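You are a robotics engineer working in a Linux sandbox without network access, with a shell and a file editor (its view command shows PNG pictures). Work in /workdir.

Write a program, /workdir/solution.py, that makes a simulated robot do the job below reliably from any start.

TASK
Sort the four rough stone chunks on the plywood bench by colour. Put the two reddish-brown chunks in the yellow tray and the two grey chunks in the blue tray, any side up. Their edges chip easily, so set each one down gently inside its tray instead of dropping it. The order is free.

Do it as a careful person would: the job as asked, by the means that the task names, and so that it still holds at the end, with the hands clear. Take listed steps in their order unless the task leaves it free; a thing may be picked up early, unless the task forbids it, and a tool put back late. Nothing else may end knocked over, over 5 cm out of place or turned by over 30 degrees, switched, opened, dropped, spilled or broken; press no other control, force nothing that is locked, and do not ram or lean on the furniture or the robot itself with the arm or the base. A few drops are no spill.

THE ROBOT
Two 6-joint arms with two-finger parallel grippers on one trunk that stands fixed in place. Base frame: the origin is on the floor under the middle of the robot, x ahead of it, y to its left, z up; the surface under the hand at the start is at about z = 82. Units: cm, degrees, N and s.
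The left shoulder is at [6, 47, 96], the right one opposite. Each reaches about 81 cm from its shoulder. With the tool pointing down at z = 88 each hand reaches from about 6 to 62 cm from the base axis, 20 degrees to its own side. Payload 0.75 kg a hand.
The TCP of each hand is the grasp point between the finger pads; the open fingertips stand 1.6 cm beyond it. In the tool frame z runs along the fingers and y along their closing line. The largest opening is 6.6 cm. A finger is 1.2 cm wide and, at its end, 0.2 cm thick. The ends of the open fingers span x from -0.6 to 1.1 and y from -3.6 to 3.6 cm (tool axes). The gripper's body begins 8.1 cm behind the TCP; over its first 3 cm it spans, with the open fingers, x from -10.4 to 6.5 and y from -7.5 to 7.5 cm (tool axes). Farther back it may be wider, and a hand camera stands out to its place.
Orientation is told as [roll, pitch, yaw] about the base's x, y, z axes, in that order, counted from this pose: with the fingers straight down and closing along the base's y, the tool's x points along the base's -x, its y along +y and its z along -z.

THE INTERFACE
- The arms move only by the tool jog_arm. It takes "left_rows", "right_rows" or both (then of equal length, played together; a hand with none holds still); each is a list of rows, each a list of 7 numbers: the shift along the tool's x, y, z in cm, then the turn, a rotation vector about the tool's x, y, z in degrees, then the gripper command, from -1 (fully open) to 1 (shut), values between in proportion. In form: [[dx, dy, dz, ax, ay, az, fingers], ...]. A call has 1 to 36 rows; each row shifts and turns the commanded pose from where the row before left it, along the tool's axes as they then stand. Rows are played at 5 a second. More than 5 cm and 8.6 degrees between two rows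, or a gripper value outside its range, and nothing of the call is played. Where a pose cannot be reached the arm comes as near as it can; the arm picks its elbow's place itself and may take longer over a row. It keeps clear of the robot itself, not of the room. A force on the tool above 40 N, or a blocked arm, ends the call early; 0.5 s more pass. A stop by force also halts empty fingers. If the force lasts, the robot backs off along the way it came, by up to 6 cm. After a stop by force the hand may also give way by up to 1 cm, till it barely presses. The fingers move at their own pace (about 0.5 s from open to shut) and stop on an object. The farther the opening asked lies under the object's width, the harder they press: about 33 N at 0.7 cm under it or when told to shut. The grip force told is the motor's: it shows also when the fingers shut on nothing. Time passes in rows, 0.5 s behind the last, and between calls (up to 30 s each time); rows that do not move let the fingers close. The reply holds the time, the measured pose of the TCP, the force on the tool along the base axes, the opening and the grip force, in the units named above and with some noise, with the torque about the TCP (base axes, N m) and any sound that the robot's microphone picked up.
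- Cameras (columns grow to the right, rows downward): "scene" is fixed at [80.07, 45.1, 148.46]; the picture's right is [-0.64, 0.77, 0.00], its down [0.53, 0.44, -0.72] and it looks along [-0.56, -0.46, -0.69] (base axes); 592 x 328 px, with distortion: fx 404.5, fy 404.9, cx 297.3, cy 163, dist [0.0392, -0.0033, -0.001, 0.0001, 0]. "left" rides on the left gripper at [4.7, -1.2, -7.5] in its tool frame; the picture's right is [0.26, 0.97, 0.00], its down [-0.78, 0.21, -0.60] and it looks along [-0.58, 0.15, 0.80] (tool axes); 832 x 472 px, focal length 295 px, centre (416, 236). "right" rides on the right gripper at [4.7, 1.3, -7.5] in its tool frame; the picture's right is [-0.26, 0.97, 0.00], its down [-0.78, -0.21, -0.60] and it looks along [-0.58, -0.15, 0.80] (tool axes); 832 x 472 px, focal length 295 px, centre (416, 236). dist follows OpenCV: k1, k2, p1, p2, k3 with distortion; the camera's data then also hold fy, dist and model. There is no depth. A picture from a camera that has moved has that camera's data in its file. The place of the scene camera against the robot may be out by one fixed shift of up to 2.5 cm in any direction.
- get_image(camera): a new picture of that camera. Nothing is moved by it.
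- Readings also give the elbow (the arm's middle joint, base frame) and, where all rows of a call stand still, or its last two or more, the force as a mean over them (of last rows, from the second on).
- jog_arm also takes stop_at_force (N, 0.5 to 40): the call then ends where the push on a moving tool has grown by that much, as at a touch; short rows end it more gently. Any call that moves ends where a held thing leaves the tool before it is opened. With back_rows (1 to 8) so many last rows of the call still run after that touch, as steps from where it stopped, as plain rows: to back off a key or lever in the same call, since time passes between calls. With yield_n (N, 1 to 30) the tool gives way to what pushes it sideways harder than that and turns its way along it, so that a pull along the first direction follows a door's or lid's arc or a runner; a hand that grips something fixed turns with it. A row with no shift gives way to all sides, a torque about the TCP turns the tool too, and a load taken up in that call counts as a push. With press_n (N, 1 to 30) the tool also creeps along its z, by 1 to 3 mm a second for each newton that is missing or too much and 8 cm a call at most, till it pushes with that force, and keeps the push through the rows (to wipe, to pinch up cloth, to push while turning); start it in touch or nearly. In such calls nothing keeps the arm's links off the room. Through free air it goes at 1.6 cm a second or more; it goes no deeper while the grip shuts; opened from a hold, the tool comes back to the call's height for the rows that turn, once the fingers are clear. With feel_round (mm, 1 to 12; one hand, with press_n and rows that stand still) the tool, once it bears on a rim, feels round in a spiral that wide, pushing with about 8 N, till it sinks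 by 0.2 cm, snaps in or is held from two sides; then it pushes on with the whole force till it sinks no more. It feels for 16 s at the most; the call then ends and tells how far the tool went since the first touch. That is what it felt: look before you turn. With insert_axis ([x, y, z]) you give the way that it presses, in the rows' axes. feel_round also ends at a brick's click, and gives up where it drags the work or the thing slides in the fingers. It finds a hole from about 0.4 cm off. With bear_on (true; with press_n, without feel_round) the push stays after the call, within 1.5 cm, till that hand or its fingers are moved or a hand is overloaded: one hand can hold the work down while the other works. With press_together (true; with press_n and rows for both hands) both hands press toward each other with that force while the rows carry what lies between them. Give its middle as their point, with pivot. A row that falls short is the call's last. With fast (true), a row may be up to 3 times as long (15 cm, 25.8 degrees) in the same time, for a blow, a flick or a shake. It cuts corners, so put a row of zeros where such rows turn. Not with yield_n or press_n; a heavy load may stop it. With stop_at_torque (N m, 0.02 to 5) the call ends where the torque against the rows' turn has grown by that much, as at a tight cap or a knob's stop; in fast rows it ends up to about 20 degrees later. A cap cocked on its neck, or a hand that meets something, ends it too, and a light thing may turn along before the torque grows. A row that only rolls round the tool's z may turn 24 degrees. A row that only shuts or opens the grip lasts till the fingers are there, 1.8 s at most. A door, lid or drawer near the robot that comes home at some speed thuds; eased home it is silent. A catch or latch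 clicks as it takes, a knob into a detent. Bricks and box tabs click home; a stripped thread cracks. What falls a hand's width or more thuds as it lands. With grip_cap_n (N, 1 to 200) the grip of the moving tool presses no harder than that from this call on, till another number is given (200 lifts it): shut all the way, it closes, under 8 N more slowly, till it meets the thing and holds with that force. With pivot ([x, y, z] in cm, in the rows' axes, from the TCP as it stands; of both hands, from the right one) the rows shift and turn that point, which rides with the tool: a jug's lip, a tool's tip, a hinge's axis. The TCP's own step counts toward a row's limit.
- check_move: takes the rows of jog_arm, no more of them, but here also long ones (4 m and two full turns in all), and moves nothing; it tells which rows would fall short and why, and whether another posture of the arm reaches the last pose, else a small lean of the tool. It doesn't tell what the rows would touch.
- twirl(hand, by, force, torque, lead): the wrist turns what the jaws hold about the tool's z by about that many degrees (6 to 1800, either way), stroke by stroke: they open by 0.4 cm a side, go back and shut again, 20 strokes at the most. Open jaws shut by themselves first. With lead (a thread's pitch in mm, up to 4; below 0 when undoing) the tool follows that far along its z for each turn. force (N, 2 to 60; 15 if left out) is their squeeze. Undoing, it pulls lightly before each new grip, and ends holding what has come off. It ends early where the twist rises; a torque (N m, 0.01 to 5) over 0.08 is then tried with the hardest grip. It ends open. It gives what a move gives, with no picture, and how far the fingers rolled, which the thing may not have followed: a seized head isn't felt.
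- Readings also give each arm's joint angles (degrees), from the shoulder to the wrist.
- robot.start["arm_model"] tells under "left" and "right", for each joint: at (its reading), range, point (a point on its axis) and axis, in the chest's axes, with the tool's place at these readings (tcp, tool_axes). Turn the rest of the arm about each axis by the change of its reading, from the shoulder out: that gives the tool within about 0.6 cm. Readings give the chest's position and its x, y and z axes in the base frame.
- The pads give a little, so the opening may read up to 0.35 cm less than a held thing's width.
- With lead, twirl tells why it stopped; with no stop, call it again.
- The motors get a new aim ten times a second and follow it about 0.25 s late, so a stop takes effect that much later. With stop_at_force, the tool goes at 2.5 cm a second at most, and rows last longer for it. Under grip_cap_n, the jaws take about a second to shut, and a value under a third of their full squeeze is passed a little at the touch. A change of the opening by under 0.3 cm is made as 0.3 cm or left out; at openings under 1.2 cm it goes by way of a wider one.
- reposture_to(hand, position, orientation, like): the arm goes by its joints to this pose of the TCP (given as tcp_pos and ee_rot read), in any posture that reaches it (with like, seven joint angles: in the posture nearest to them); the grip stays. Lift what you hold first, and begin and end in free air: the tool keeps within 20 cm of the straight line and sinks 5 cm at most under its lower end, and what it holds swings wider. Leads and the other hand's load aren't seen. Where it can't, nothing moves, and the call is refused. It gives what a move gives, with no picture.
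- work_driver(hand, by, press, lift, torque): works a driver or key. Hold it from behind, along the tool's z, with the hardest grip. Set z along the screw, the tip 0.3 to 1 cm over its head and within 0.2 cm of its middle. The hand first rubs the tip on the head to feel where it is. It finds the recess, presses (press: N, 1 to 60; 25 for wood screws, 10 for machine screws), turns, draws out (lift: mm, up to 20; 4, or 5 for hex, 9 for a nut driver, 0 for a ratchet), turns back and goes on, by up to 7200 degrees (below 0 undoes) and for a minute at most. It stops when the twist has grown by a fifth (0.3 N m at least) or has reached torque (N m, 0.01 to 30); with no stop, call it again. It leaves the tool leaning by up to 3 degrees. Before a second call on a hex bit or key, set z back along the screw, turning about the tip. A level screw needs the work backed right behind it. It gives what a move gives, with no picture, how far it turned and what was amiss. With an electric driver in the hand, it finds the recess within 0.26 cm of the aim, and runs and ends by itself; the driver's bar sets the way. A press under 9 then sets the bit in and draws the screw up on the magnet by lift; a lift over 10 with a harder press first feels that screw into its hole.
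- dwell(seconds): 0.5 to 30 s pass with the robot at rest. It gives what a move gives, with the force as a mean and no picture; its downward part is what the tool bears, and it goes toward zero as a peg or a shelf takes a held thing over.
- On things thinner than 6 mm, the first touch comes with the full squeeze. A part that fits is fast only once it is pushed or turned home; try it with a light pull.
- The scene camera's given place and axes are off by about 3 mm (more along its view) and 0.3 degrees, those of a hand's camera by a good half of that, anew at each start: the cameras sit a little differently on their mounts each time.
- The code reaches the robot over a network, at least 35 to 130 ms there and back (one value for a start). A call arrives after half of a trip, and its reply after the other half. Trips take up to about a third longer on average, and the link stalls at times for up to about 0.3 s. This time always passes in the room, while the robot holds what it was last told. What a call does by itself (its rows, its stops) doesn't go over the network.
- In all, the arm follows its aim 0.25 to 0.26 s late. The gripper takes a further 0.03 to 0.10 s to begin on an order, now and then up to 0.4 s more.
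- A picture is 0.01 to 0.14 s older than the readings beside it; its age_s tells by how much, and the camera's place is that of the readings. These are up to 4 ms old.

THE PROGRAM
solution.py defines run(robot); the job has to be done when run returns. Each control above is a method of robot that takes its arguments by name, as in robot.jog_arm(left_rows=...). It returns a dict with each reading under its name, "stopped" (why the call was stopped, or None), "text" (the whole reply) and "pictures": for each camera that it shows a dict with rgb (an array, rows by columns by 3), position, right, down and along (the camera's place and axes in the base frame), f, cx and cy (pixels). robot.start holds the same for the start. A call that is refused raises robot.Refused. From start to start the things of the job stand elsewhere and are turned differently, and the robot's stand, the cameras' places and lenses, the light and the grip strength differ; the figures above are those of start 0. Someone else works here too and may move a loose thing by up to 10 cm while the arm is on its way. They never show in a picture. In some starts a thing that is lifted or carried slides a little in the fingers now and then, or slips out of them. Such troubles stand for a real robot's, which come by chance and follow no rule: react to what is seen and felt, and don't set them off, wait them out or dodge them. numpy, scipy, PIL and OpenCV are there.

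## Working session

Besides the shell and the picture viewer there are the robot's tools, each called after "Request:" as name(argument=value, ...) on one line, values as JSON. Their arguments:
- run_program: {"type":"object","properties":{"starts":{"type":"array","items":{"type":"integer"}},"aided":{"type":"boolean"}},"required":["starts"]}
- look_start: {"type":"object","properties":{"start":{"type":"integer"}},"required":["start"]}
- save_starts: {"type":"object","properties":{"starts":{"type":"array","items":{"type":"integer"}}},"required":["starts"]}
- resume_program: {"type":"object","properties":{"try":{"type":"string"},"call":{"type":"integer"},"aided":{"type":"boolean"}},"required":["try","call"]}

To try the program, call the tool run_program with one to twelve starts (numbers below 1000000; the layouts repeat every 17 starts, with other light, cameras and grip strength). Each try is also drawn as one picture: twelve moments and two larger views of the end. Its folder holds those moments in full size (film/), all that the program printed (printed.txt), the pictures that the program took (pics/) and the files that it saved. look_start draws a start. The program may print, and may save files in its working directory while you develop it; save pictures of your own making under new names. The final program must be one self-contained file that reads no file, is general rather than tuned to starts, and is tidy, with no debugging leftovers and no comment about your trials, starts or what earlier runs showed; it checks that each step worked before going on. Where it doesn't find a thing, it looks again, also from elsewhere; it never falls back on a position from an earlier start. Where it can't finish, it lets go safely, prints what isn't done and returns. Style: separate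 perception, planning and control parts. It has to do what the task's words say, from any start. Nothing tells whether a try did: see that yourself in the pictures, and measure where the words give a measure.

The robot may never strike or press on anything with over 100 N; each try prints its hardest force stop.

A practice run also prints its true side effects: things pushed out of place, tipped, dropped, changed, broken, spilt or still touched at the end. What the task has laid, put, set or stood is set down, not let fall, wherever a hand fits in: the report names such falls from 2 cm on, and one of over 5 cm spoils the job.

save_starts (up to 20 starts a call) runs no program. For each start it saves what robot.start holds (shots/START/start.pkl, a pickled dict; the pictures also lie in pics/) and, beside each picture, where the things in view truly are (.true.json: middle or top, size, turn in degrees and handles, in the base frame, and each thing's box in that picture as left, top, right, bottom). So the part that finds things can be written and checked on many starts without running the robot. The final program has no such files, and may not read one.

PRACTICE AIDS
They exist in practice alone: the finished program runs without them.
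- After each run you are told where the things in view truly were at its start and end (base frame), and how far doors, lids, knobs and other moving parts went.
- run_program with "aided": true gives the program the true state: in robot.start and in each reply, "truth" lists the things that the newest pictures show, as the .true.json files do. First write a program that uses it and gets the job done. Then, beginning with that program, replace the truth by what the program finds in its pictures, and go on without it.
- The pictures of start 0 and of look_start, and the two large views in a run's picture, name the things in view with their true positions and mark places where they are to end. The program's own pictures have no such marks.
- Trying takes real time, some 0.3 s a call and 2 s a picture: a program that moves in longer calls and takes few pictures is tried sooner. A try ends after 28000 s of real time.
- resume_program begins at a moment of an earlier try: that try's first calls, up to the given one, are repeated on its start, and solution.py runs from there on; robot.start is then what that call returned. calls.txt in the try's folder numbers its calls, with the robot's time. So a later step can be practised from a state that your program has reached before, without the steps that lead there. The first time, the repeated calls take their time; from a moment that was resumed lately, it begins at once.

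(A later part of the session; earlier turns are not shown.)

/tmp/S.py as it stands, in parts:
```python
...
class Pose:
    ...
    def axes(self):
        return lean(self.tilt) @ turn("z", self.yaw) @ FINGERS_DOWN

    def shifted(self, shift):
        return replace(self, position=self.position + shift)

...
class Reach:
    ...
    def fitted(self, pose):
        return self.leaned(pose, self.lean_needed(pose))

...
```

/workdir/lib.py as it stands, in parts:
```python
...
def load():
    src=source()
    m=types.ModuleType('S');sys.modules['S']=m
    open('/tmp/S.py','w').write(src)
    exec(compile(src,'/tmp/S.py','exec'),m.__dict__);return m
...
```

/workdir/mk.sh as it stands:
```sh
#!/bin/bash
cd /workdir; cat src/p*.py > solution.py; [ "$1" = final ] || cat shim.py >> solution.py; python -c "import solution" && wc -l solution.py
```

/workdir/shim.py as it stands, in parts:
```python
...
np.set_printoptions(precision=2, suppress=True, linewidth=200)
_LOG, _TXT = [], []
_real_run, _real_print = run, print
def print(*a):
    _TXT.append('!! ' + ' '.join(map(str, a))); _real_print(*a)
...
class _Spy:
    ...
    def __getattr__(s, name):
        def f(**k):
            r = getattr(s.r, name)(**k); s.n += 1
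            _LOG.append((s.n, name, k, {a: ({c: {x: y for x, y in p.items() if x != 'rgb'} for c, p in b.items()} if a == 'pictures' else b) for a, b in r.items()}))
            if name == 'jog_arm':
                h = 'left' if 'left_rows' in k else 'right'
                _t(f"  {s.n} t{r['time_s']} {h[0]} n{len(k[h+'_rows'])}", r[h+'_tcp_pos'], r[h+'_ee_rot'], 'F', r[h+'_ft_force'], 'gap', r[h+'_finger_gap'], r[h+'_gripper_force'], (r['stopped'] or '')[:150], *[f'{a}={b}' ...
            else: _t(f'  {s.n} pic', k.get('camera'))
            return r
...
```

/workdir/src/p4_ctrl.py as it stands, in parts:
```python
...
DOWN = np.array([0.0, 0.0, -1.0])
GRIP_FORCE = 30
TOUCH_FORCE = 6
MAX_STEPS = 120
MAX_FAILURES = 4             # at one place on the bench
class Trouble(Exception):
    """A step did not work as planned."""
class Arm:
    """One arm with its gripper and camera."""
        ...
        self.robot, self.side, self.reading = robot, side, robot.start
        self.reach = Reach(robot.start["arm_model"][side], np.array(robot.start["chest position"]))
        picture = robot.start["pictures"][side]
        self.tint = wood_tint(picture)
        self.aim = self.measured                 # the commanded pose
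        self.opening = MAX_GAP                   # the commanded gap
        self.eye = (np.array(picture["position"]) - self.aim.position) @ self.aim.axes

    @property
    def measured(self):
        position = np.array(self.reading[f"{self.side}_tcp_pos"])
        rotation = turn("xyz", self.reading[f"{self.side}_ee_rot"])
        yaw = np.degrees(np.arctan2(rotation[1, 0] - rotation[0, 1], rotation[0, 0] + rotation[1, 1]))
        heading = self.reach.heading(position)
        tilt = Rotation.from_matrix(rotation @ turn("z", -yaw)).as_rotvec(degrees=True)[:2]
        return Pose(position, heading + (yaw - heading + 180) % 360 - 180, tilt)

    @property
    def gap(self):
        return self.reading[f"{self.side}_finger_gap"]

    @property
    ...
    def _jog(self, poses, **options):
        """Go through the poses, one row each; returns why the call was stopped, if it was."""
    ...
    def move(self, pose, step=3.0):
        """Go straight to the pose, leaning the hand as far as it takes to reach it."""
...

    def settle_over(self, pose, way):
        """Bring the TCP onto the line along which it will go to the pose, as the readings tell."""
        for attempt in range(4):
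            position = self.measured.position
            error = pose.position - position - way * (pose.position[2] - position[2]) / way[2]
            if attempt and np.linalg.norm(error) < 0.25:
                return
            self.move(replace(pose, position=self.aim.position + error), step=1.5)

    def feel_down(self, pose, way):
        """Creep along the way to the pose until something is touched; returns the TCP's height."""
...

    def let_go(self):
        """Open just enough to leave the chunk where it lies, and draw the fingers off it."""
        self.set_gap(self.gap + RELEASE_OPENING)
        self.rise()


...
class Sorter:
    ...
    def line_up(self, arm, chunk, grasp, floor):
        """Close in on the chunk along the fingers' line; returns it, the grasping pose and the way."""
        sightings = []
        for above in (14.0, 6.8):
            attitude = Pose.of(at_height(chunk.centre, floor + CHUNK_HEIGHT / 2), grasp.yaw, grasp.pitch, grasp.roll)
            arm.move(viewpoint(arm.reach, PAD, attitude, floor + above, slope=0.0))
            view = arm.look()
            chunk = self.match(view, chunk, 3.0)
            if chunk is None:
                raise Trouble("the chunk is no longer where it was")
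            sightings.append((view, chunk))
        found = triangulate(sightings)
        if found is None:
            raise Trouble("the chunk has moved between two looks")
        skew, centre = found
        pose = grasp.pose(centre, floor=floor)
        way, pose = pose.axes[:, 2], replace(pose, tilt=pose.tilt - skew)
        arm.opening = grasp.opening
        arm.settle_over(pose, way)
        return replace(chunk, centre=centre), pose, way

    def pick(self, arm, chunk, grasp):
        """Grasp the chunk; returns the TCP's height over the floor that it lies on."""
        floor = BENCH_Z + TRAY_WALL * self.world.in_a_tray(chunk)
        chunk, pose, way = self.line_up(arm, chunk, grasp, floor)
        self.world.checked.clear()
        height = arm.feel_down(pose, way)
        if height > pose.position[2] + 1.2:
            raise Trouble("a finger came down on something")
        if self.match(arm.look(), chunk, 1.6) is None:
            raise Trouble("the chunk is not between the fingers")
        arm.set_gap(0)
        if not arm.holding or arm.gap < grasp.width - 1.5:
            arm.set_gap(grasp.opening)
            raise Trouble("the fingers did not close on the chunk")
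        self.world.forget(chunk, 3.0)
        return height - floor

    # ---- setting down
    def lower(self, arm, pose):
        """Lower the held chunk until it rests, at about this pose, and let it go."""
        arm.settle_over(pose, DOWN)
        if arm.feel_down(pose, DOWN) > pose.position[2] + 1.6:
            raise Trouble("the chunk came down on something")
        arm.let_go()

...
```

```bash
cd /workdir && sed -n 110,215p runs/008_start1/trace.txt | cut -c1-200; grep -o "stopped in row [0-9]* ([a-z ]*): .\{30\}" runs/008_start1/trace.txt | sed 's/row [0-9]*//' | sort | uniq -c; grep '!!' runs/008_start1/trace.txt | sort | uniq -c
```

```text
     feel_down -> 83.52 
  60 pic right
     chunks -> [<red [36.78  7.59] w1 t0 s0.19 a15>, <grey [36.92  2.13] w0 t0 s0.16 a16>, <grey [46.26 -0.04] w0 t0 s0.15 a18>, <red [45.41 13.23] w0 t0 s0.12 a13>] 
  61 t83.8 r n2 [37.02, 2.61, 83.52] [-0.3, -2.0, 87.8] F [1.6, 3.1, 0.6] gap 4.73 21.5 
>> put_in_tray [., <grey [37.2  2.5] w1 t0 s0.18 a17>, <grasp yaw 88 p 0.0 r 0 w 4.72 o 6.60>, 1.52]
  62 t85.5 r n6 [36.88, 2.45, 91.63] [-0.8, -2.8, 88.0] F [-2.9, -3.8, -9.4] gap 4.73 20.8 
  63 t89.3 r n16 [41.93, -19.42, 95.32] [-0.5, 1.2, -25.9] F [17.1, 13.1, 0.0] gap 4.73 21.1 
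  64 pic right
     fit_tray -> <blue [ 45.85 -21.82] 153> skew [0.74 3.31 0.  ] doubt 0.62 
  65 t90.7 r n3 [42.09, -19.51, 91.75] [1.6, 0.1, -26.2] F [1.4, 1.8, 5.3] gap 4.73 20.5 
  66 pic right
     fit_tray -> <blue [ 46.43 -22.24] 153> skew [-1.05  0.78 -0.37] doubt 0.32 
     plan_set_down -> [[ 49.28 -23.69], -26.95] 
  67 t92.7 r n4 [49.08, -23.33, 91.14] [2.2, 0.3, -26.9] F [-18.5, -8.8, -3.1] gap 4.73 21.0 
  68 pic right
     fit_tray -> <blue [ 46.52 -22.21] 154> skew [-1.14  0.44  0.27] doubt 0.04 (0.7s)
     plan_set_down -> [[ 49.39 -23.63], -26.36] 
  69 t94.4 r n2 [49.59, -23.63, 91.12] [2.3, 0.5, -26.4] F [-19.6, -9.2, -4.2] gap 4.73 21.6 
>> feel_down [<[ 49.57 -23.72  83.92] -26 [ 1.14 -0.44]>, [ 0.  0. -1.]]
  70 t95.7 r n26 [49.61, -23.68, 90.42] [2.0, 0.7, -26.3] F [-6.0, -3.2, -5.3] gap 4.73 20.5 stopped in row 4 (right hand): the force on the tool changed by as much as was asked; the commanded pose no
  71 t97.0 r n25 [49.66, -23.68, 90.45] [2.1, 0.6, -26.3] F [-7.9, -4.1, -3.8] gap 4.73 20.9 stopped in row 4 (right hand): the force on the tool changed by as much as was asked; the commanded pose no
     feel_down -> 90.45 
!! the chunk came down on something
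>> put_in_tray [., <grey [37.2  2.5] w1 t0 s0.18 a17>, <grasp yaw 88 p 0.0 r 0 w 4.72 o 6.60>, 1.52]
  72 t98.2 r n3 [49.63, -23.76, 92.36] [0.9, 1.6, -26.3] F [-6.4, -1.6, -9.5] gap 4.73 20.9 
  73 t99.7 r n5 [41.82, -19.51, 95.47] [-0.1, 1.3, -26.5] F [18.5, 12.0, -2.0] gap 4.69 21.3 
  74 pic right
     fit_tray -> <blue [ 45.83 -21.79] 153> skew [0.96 3.41 0.  ] doubt 0.63 
  75 t101.1 r n3 [42.17, -19.51, 91.99] [1.7, 0.4, -26.6] F [1.0, 2.8, 5.8] gap 4.69 20.6 
  76 pic right
     fit_tray -> <blue [ 46.49 -22.21] 153> skew [-0.96  0.57  0.05] doubt 0.32 
     plan_set_down -> [[ 49.35 -23.65], -26.67] 
  77 t103.0 r n4 [49.37, -23.33, 91.42] [1.9, 0.6, -26.7] F [-19.1, -8.9, -4.4] gap 4.69 21.0 
  78 pic right
     fit_tray -> <blue [ 46.5 -22.2] 154> skew [-1.    0.55  0.18] doubt 0.05 (0.7s)
     plan_set_down -> [[ 49.36 -23.63], -26.49] 
  79 t104.9 r n2 [49.54, -23.64, 91.44] [1.9, 0.6, -26.7] F [-8.2, -4.3, -0.4] gap 4.69 20.9 
>> feel_down [<[ 49.54 -23.72  83.92] -26 [ 1.   -0.55]>, [ 0.  0. -1.]]
  80 t106.1 r n26 [49.5, -23.69, 90.74] [1.6, 0.7, -26.8] F [-9.2, -5.8, -5.7] gap 4.69 21.5 stopped in row 3 (right hand): the force on the tool changed by as much as was asked; the commanded pose no
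  81 t107.5 r n26 [49.48, -23.7, 90.66] [1.7, 0.6, -26.8] F [-10.3, -6.2, -4.2] gap 4.69 20.5 stopped in row 4 (right hand): the force on the tool changed by as much as was asked; the commanded pose n
     feel_down -> 90.66 
!! the chunk came down on something
>> put_on_bench [., <grey [37.2  2.5] w1 t0 s0.18 a17>, <grasp yaw 88 p 0.0 r 0 w 4.72 o 6.60>, 1.52, [37.2  2.5], 87.77]
  82 t108.7 r n3 [49.22, -23.82, 91.94] [0.3, 1.7, -26.7] F [-1.5, -0.6, -10.0] gap 4.69 21.0 
  83 t112.6 r n17 [37.31, 2.96, 94.43] [-3.6, -6.8, 87.4] F [-18.1, -29.5, -8.4] gap 4.69 21.1 
  84 t113.6 r n2 [37.32, 2.93, 91.88] [-2.7, -5.1, 87.6] F [-18.9, -29.3, -7.6] gap 4.69 21.0 
  85 t114.6 r n2 [37.1, 2.7, 91.87] [-2.1, -4.1, 87.6] F [-19.0, -29.6, -5.8] gap 4.69 20.6 
>> feel_down [<[37.2   2.7  83.52] 88 [0. 0.]>, [ 0.  0. -1.]]
  86 t115.7 r n27 [37.18, 2.73, 92.24] [-2.1, -4.0, 87.6] F [-18.2, -30.1, -8.2] gap 4.69 21.0 stopped in row 3 (right hand): the force on the tool changed by as much as was asked; the commanded pose 
  87 t116.8 r n28 [37.14, 2.68, 92.21] [-2.1, -3.7, 87.6] F [-14.8, -24.4, -7.2] gap 4.69 20.6 stopped in row 1 (right hand): the force on the tool changed by as much as was asked; the commanded pose 
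     feel_down -> 92.21 
!! the chunk came down on something
>> put_on_bench [., <grey [37.2  2.5] w1 t0 s0.18 a17>, <grasp yaw 88 p 0.0 r 0 w 4.72 o 6.60>, 1.52, [38.89  2.6 ], 87.77]
  88 t117.8 r n2 [37.09, 2.74, 91.98] [-2.1, -3.7, 87.7] F [18.7, 28.1, 2.9] gap 4.69 20.7 
  89 t118.7 r n2 [38.67, 3.09, 93.06] [-4.0, -6.9, 87.8] F [-12.7, -18.7, -5.8] gap 4.69 20.6 
  90 t119.7 r n2 [38.84, 3.31, 91.82] [-3.9, -6.7, 87.7] F [3.0, 5.6, 6.0] gap 4.69 20.7 
  91 t120.6 r n2 [38.83, 2.83, 91.4] [-3.0, -5.3, 87.6] F [-19.9, -28.2, -6.5] gap 4.69 20.8 
>> feel_down [<[38.9   2.8  83.52] 88 [0. 0.]>, [ 0.  0. -1.]]
  92 t121.7 r n27 [38.81, 2.79, 91.72] [-3.0, -5.2, 87.6] F [-19.3, -28.2, -6.4] gap 4.69 20.9 stopped in row 3 (right hand): the force on the tool changed by as much as was asked; the commanded pose 
  93 t122.7 r n28 [38.81, 2.73, 91.93] [-3.0, -5.1, 87.6] F [-17.3, -25.4, -7.9] gap 4.69 20.7 stopped in row 2 (right hand): the force on the tool changed by as much as was asked; the commanded pose 
     feel_down -> 91.93 
!! the chunk came down on something
>> put_on_bench [., <grey [37.2  2.5] w1 t0 s0.18 a17>, <grasp yaw 88 p 0.0 r 0 w 4.72 o 6.60>, 1.52, [40.58  2.7 ], 87.77]
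  94 t123.6 r n2 [38.87, 2.65, 91.85] [-3.0, -5.0, 88.1] F [15.7, 25.1, 2.1] gap 4.69 21.2 
  95 t124.7 r n2 [40.45, 3.22, 92.12] [-5.1, -8.3, 88.0] F [-4.9, -6.1, -5.4] gap 4.69 20.6 
  96 t125.7 r n2 [40.6, 3.29, 91.92] [-5.3, -8.6, 88.0] F [4.1, 6.3, 5.2] gap 4.69 20.8 
  97 t126.6 r n2 [40.49, 3.08, 91.67] [-4.8, -7.9, 87.9] F [-7.6, -9.4, -0.5] gap 4.69 20.7 
>> feel_down [<[40.59  2.9  83.52] 88 [0. 0.]>, [ 0.  0. -1.]]
  98 t127.6 r n27 [40.47, 2.94, 91.7] [-4.7, -7.5, 87.9] F [-15.9, -24.6, -7.5] gap 4.69 20.3 stopped in row 2 (right hand): the force on the tool changed by as much as was asked; the commanded pose n
  99 t129.0 r n28 [40.5, 2.91, 91.53] [-4.5, -7.0, 87.8] F [-14.2, -19.7, -5.4] gap 4.69 21.0 stopped in row 4 (right hand): the force on the tool changed by as much as was asked; the commanded pose n
     feel_down -> 91.53 
!! the chunk came down on something
>> put_on_bench [., <grey [37.2  2.5] w1 t0 s0.18 a17>, <grasp yaw 88 p 0.0 r 0 w 4.72 o 6.60>, 1.52, [42.27  2.81], 87.77]
  100 t129.9 r n2 [40.46, 2.93, 92.16] [-4.5, -7.2, 87.9] F [15.9, 24.5, 3.2] gap 4.69 20.5 
  101 t130.9 r n2 [42.08, 3.44, 92.3] [-6.8, -10.3, 88.2] F [12.3, 17.9, 1.5] gap 4.69 20.3 
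  102 t131.8 r n2 [42.17, 3.46, 91.55] [-6.7, -10.1, 88.1] F [5.7, 7.5, 5.1] gap 4.69 20.9 
  103 t133.0 r n2 [42.22, 3.08, 91.43] [-6.1, -9.1, 88.0] F [4.0, 6.1, 4.4] gap 4.69 21.1 
>> feel_down [<[42.28  3.01 83.52] 88 [0. 0.]>, [ 0.  0. -1.]]
  104 t134.2 r n27 [42.17, 2.95, 90.3] [-5.7, -8.5, 88.0] F [-15.2, -20.7, -6.0] gap 4.69 20.4 stopped in row 3 (right hand): the force on the tool changed by as much as was asked; the commanded pose 
  105 t135.4 r n26 [42.21, 2.96, 90.93] [-5.7, -8.8, 87.9] F [-17.0, -22.5, -4.9] gap 4.69 20.7 stopped in row 3 (right hand): the force on the tool changed by as much as was asked; the commanded pose
     feel_down -> 90.93 
!! the chunk came down on something
  106 t137.7 r n2 [42.26, 2.99, 91.76] [-5.9, -8.9, 88.0] F [-18.6, -26.5, -4.8] gap 5.81 0.1 
  107 t138.9 r n3 [42.29, 3.05, 93.33] [-6.4, -9.7, 88.1] F [-12.4, -18.3, -6.3] gap 5.81 0.1 
>> inspect_tray [grey]
  108 t143.1 r n18 [43.04, -19.29, 99.42] [-2.3, 1.2, -26.0] F [17.3, 13.3, 1.3] gap 6.6 0.1 
  109 pic right
     fit_tray -> <blue [ 46.41 -21.95] 154> skew [-0.43  0.59 -0.01] doubt 0.36 
     chunks -> [] 
>> move_chunk [<red [36.78  7.59] w1 t0 s0.19 a15>]
  110 t145.9 r n10 [30.61, -41.45, 106.81] [-0.6, 1.6, 0.0] F [12.6, 5.0, 4.2] gap 6.6 0.0 
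  111 t148.9 l n12 [33.83, 11.36, 98.22] [-0.3, 0.8, -52.1] F [-10.7, 15.6, -5.6] gap 6.6 0.2 
  112 pic left
     chunks -> [<red [36.68  6.46] w1 t0 s0.18 a17>, <grey [47.74 -1.27] w1 t0 s0.18 a16>, <grey [42.19  1.93] w1 t0 s0.17 a17>, <red [44.89 11.09] w0 t0 s0.10 a14>] 
     plan_grasp -> <grasp yaw -65 p 0.0 r 0 w 4.23 o 6.53> 
  113 t150.3 l n3 [36.61, 6.44, 96.29] [-0.6, 1.0, -64.8] F [-15.9, 19.9, -6.1] gap 6.6 0.1 
  114 pic left
     chunks -> [<red [36.55  6.39] w1 t0 s0.18 a17>, <red [45.15 11.07] w1 t0 s0.18 a17>, <grey [47.56 -1.42] w1 t0 s0.18 a17>, <grey [42.05  1.81] w1 t0 s0.17 a17>, <grey [61.69 12.85] w0 t0 s0.10 a1
  115 t152.1 l n4 [36.5, 6.22, 89.58] [-0.5, 0.6, -65.0] F [3.1, -3.0, 6.9] gap 6.6 0.0 
  116 pic left
     chunks -> [<red [36.74  6.56] w1 t0 s0.19 a17>, <red [45.12 11.51] w0 t0 s0.18 a16>, <grey [47.7  -1.08] w1 t0 s0.17 a17>, <grey [42.29  2.06] w1 t0 s0.16 a19>] 
     triangulate -> [[ 1.26 -1.54], [36.91  6.69]] 
  117 t153.2 l n2 [36.89, 6.42, 89.47] [-2.2, -0.1, -65.1] F [2.6, -2.7, 6.2] gap 6.6 0.0 
>> feel_down [<[36.99  6.51 83.6 ] -65 [-1.26  1.54]>, [ 0.  0. -1.]]
  118 t157.3 l n22 [36.97, 6.45, 83.89] [-2.2, 0.0, -65.2] F [-5.2, 6.0, -2.2] gap 6.6 0.1 stopped in row 17 (left hand): the force on the tool changed by as much as was asked; the commanded pose now 
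     feel_down -> 83.89 
     15 stopped in  (left hand): the force on the tool changed 
     20 stopped in  (right hand): the force on the tool changed 
      1 !! Not done: 0 of 2 grey chunks are known to lie in the blue tray.
      1 !! Not done: 0 of 2 red chunks are known to lie in the yellow tray.
      4 !! a finger came down on something
     12 !! the chunk came down on something
      1 !! the chunk is no longer where it was
```

```bash
cd /workdir && mkdir -p old2 && cp src/* old2/ && python - <<'EOF'
import re
p='src/p4_ctrl.py'; s=open(p).read()

a=s.index('    def settle_over(self, pose, way):'); b=s.index('    def let_go(self):')
s=s[:a]+'''    def feel_down(self, pose, way, lowest):
        """Step along the way toward the pose till something bears the hand, or down to lowest.

        Friction in the joints drowns a light touch in the force readings, so a touch is told by
        the hand ceasing to follow. Returns whether there was one.
        """
        def on_way(z):
            return pose.shifted(way * (z - pose.position[2]) / way[2])

        pose = replace(pose, tilt=self.reach.fitted(on_way(self.aim.position[2])).tilt)
        pose = self.reach.fitted(pose)
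        self.move(on_way(self.aim.position[2]), step=1.5)
        following, stalls = False, 0
        while self.height > lowest:
            before = self.height
            step = np.clip((before - pose.position[2] - 0.5) / 2, 0.3, 0.3 if stalls else 1.0)
            stopped = self._jog([on_way(self.aim.position[2] - step)])
            share = (before - self.height) / step
            following = following or share > 0.6
            stalls = stalls + 1 if following and share < 0.3 else 0
            if stopped or stalls == 2 or self.height - self.aim.position[2] > MAX_LAG:
                self._jog([self.aim.shifted(-0.5 * way)])
                return True
        return False

'''+s[b:]
s=s.replace('''    @property
    def gap(self):''','''    @property
    def height(self):
        return self.reading[f"{self.side}_tcp_pos"][2]

    @property
    def gap(self):''')
s=s.replace('TOUCH_FORCE = 6\n','MAX_LAG = 1.9                # in free air the hand is never so far above its command\n')
s=s.replace('for above in (14.0, 6.8):','for above in (14.5, 7.2):')
s=s.replace('''        way, pose = pose.axes[:, 2], replace(pose, tilt=pose.tilt - skew)
        arm.opening = grasp.opening
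        arm.settle_over(pose, way)
        return replace(chunk, centre=centre), pose, way
''','''        return replace(chunk, centre=centre), replace(pose, tilt=pose.tilt - skew), pose.axes[:, 2]
''')
s=s.replace('''        height = arm.feel_down(pose, way)
        if height > pose.position[2] + 1.2:
''','''        arm.opening = grasp.opening
        arm.feel_down(pose, way, lowest=pose.position[2] + 0.35)
        if arm.height > pose.position[2] + 1.0:
''')
s=s.replace('        return height - floor\n','        return arm.height - floor\n')
s=s.replace('''        arm.settle_over(pose, DOWN)
        if arm.feel_down(pose, DOWN) > pose.position[2] + 1.6:
''','''        if not arm.feel_down(pose, DOWN, lowest=pose.position[2] - 1.8):
            raise Trouble("nothing was felt where the chunk should come to rest")
        if arm.height > pose.position[2] + 1.6:
''')
open(p,'w').write(s)
s=open('shim.py').read()
s=s.replace("r[h+'_ee_rot'], 'F'","r[h+'_ee_rot'], 'lag', np.array(r[h+'_tcp_pos']) - _AIM[0], 'F'")
s=s.replace("_LOG, _TXT = [], []","_LOG, _TXT, _AIM = [], [], [0]\n_jog0 = Arm._jog\ndef _jog1(self, poses, **k):\n    _AIM[0] = poses[-1].position\n    return _jog0(self, poses, **k)\nArm._jog = _jog1")
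open('shim.py','w').write(s)
EOF
./mk.sh; python - <<'EOF'
import pickle
st=pickle.load(open('/workdir/shots/0/start.pkl','rb'))
print(st['arm_model']['left'])
EOF
```

```text
1233 solution.py
{'at': [22.89, -5.81, 0.0, 97.03, -0.05, 89.41, 22.75], 'range': [[-175.0, 175.0], [-104.0, 70.0], [0.0, 0.0], [2.0, 178.0], [-175.0, 175.0], [-105.0, 126.0], [-175.0, 175.0]], 'point': [[6.0, 47.0, -4.8], [6.0, 47.0, 0.0], [6.0, 47.0, 0.0], [8.66, 45.88, 30.45], [27.08, 38.1, 30.02], [36.29, 34.21, 29.81], [36.19, 34.26, 19.33]], 'axis': [[0.0, 0.0, -1.0], [0.389, 0.9212, 0.0], [0.0, 0.0, 0.0], [0.389, 0.9212, 0.0], [-0.921, 0.3889, 0.0214], [0.389, 0.9212, 0.0008], [0.0099, -0.0051, 0.9999]], 'slides': [False, False, False, False, False, False, False], 'tcp': [36.1, 34.31, 9.83], 'tool_axes': [[-1.0, 0.0017, 0.0091], [0.0018, 1.0, 0.0051], [-0.0091, 0.0051, -0.9999]]}
```

Request:
run_program(starts=[1], aided=true)

```text
start 1: the program ran to its end; ended at 225 s after 213 calls; force stops 0; side effects: none; picture: runs/009_start1/film.png
truly, at the start (base frame, cm): rock sample middle [33.1, 11.2, 83.5], turned -109.0 degrees; parts tray middle [40.5, 25.3, 84.0], turned -64.0 degrees; rock sample middle [37.1, 1.4, 83.5], turned 11.0 degrees; parts tray middle [46.0, -22.4, 84.0], turned 154.0 degrees; rock sample middle [45.9, 11.3, 83.5], turned 159.0 degrees; rock sample middle [46.7, -0.5, 83.5], turned 39.0 degrees; blue servo horn middle [58.7, 30.4, 86.3], turned to -40.0 degrees (shut -80.0, open 80.0); servo middle [59.0, 31.9, 83.8], turned -86.0 degrees; circuit board middle [59.2, 13.9, 82.8], turned -92.0 degrees; red servo horn middle [59.3, 38.5, 86.3], turned to 50.0 degrees (shut -80.0, open 80.0); servo middle [59.0, 39.9, 83.8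], turned -96.0 degrees; circuit board middle [59.2, 3.9, 82.8], turned -90.0 degrees; servo tester dial middle [70.0, 19.0, 88.2], turned to 0.0 degrees (shut 0.0, open 120.0); battery cell middle [59.0, -18.1, 85.2], turned -70.0 degrees; circuit board middle [59.2, -6.1, 82.8], turned -89.0 degrees
truly, at the end (base frame, cm): rock sample middle [38.5, 28.0, 83.9], turned -98.0 degrees; parts tray middle [39.6, 25.0, 84.0], turned -64.0 degrees; rock sample middle [49.2, -23.7, 83.9], turned -26.0 degrees; parts tray middle [46.1, -22.6, 84.0], turned 154.0 degrees; rock sample middle [41.5, 22.4, 83.9], turned 109.0 degrees; rock sample middle [43.4, -21.1, 83.9], turned -22.0 degrees; red servo horn middle [59.3, 38.5, 86.3], turned to 50.0 degrees (shut -80.0, open 80.0); battery cell middle [59.0, -36.1, 85.2], turned -70.0 degrees; servo middle [59.0, 39.9, 83.8], turned -96.0 degrees; servo middle [59.0, 31.9, 83.8], turned -86.0 degrees; soldering station switch middle [53.8, -69.0, 86.0], turned to -0.0 degrees (shut 0.0, open 24.0); iron lead middle [39.7, -77.1, 82.7]; battery cell middle [59.0, -18.1, 85.2], turned -70.0 degrees
truly, parts that move: blue servo horn turns from -80 (shut) to 80 (open) degrees: -40 at the start, -40 to -40 on the way, -40 at the end; red servo horn turns from -80 (shut) to 80 (open) degrees: 50 at the start, 50 to 50 on the way, 50 at the end; servo tester dial turns from 0 (shut) to 120 (open) degrees: 0 at the start, 0 to 0 on the way, 0 at the end; soldering station switch turns from 0 (shut) to 24 (open) degrees: -0 at the start, -0 to -0 on the way, -0 at the end; cell tester contact arm turns from 0 (shut) to 110 (open) degrees: 110 at the start, 110 to 110 on the way, 110 at the end; board programmer flash key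 slides from 0 (shut) to 3 (open) mm: -0 at the start, -0 to -0 on the way, -0 at the end; cell tester test key slides from 0 (shut) to 3 (open) mm: -0 at the start, -0 to -0 on the way, -0 at the end; board programmer safety lid turns from 0 (shut) to 100 (open) degrees: -0 at the start, -0 to -0 on the way, -0 at the end
the chunk is no longer where it was
the chunk slipped out of the fingers
Done: 2 of 2 red chunks are known to lie in the yellow tray.
Done: 2 of 2 grey chunks are known to lie in the blue tray.
```

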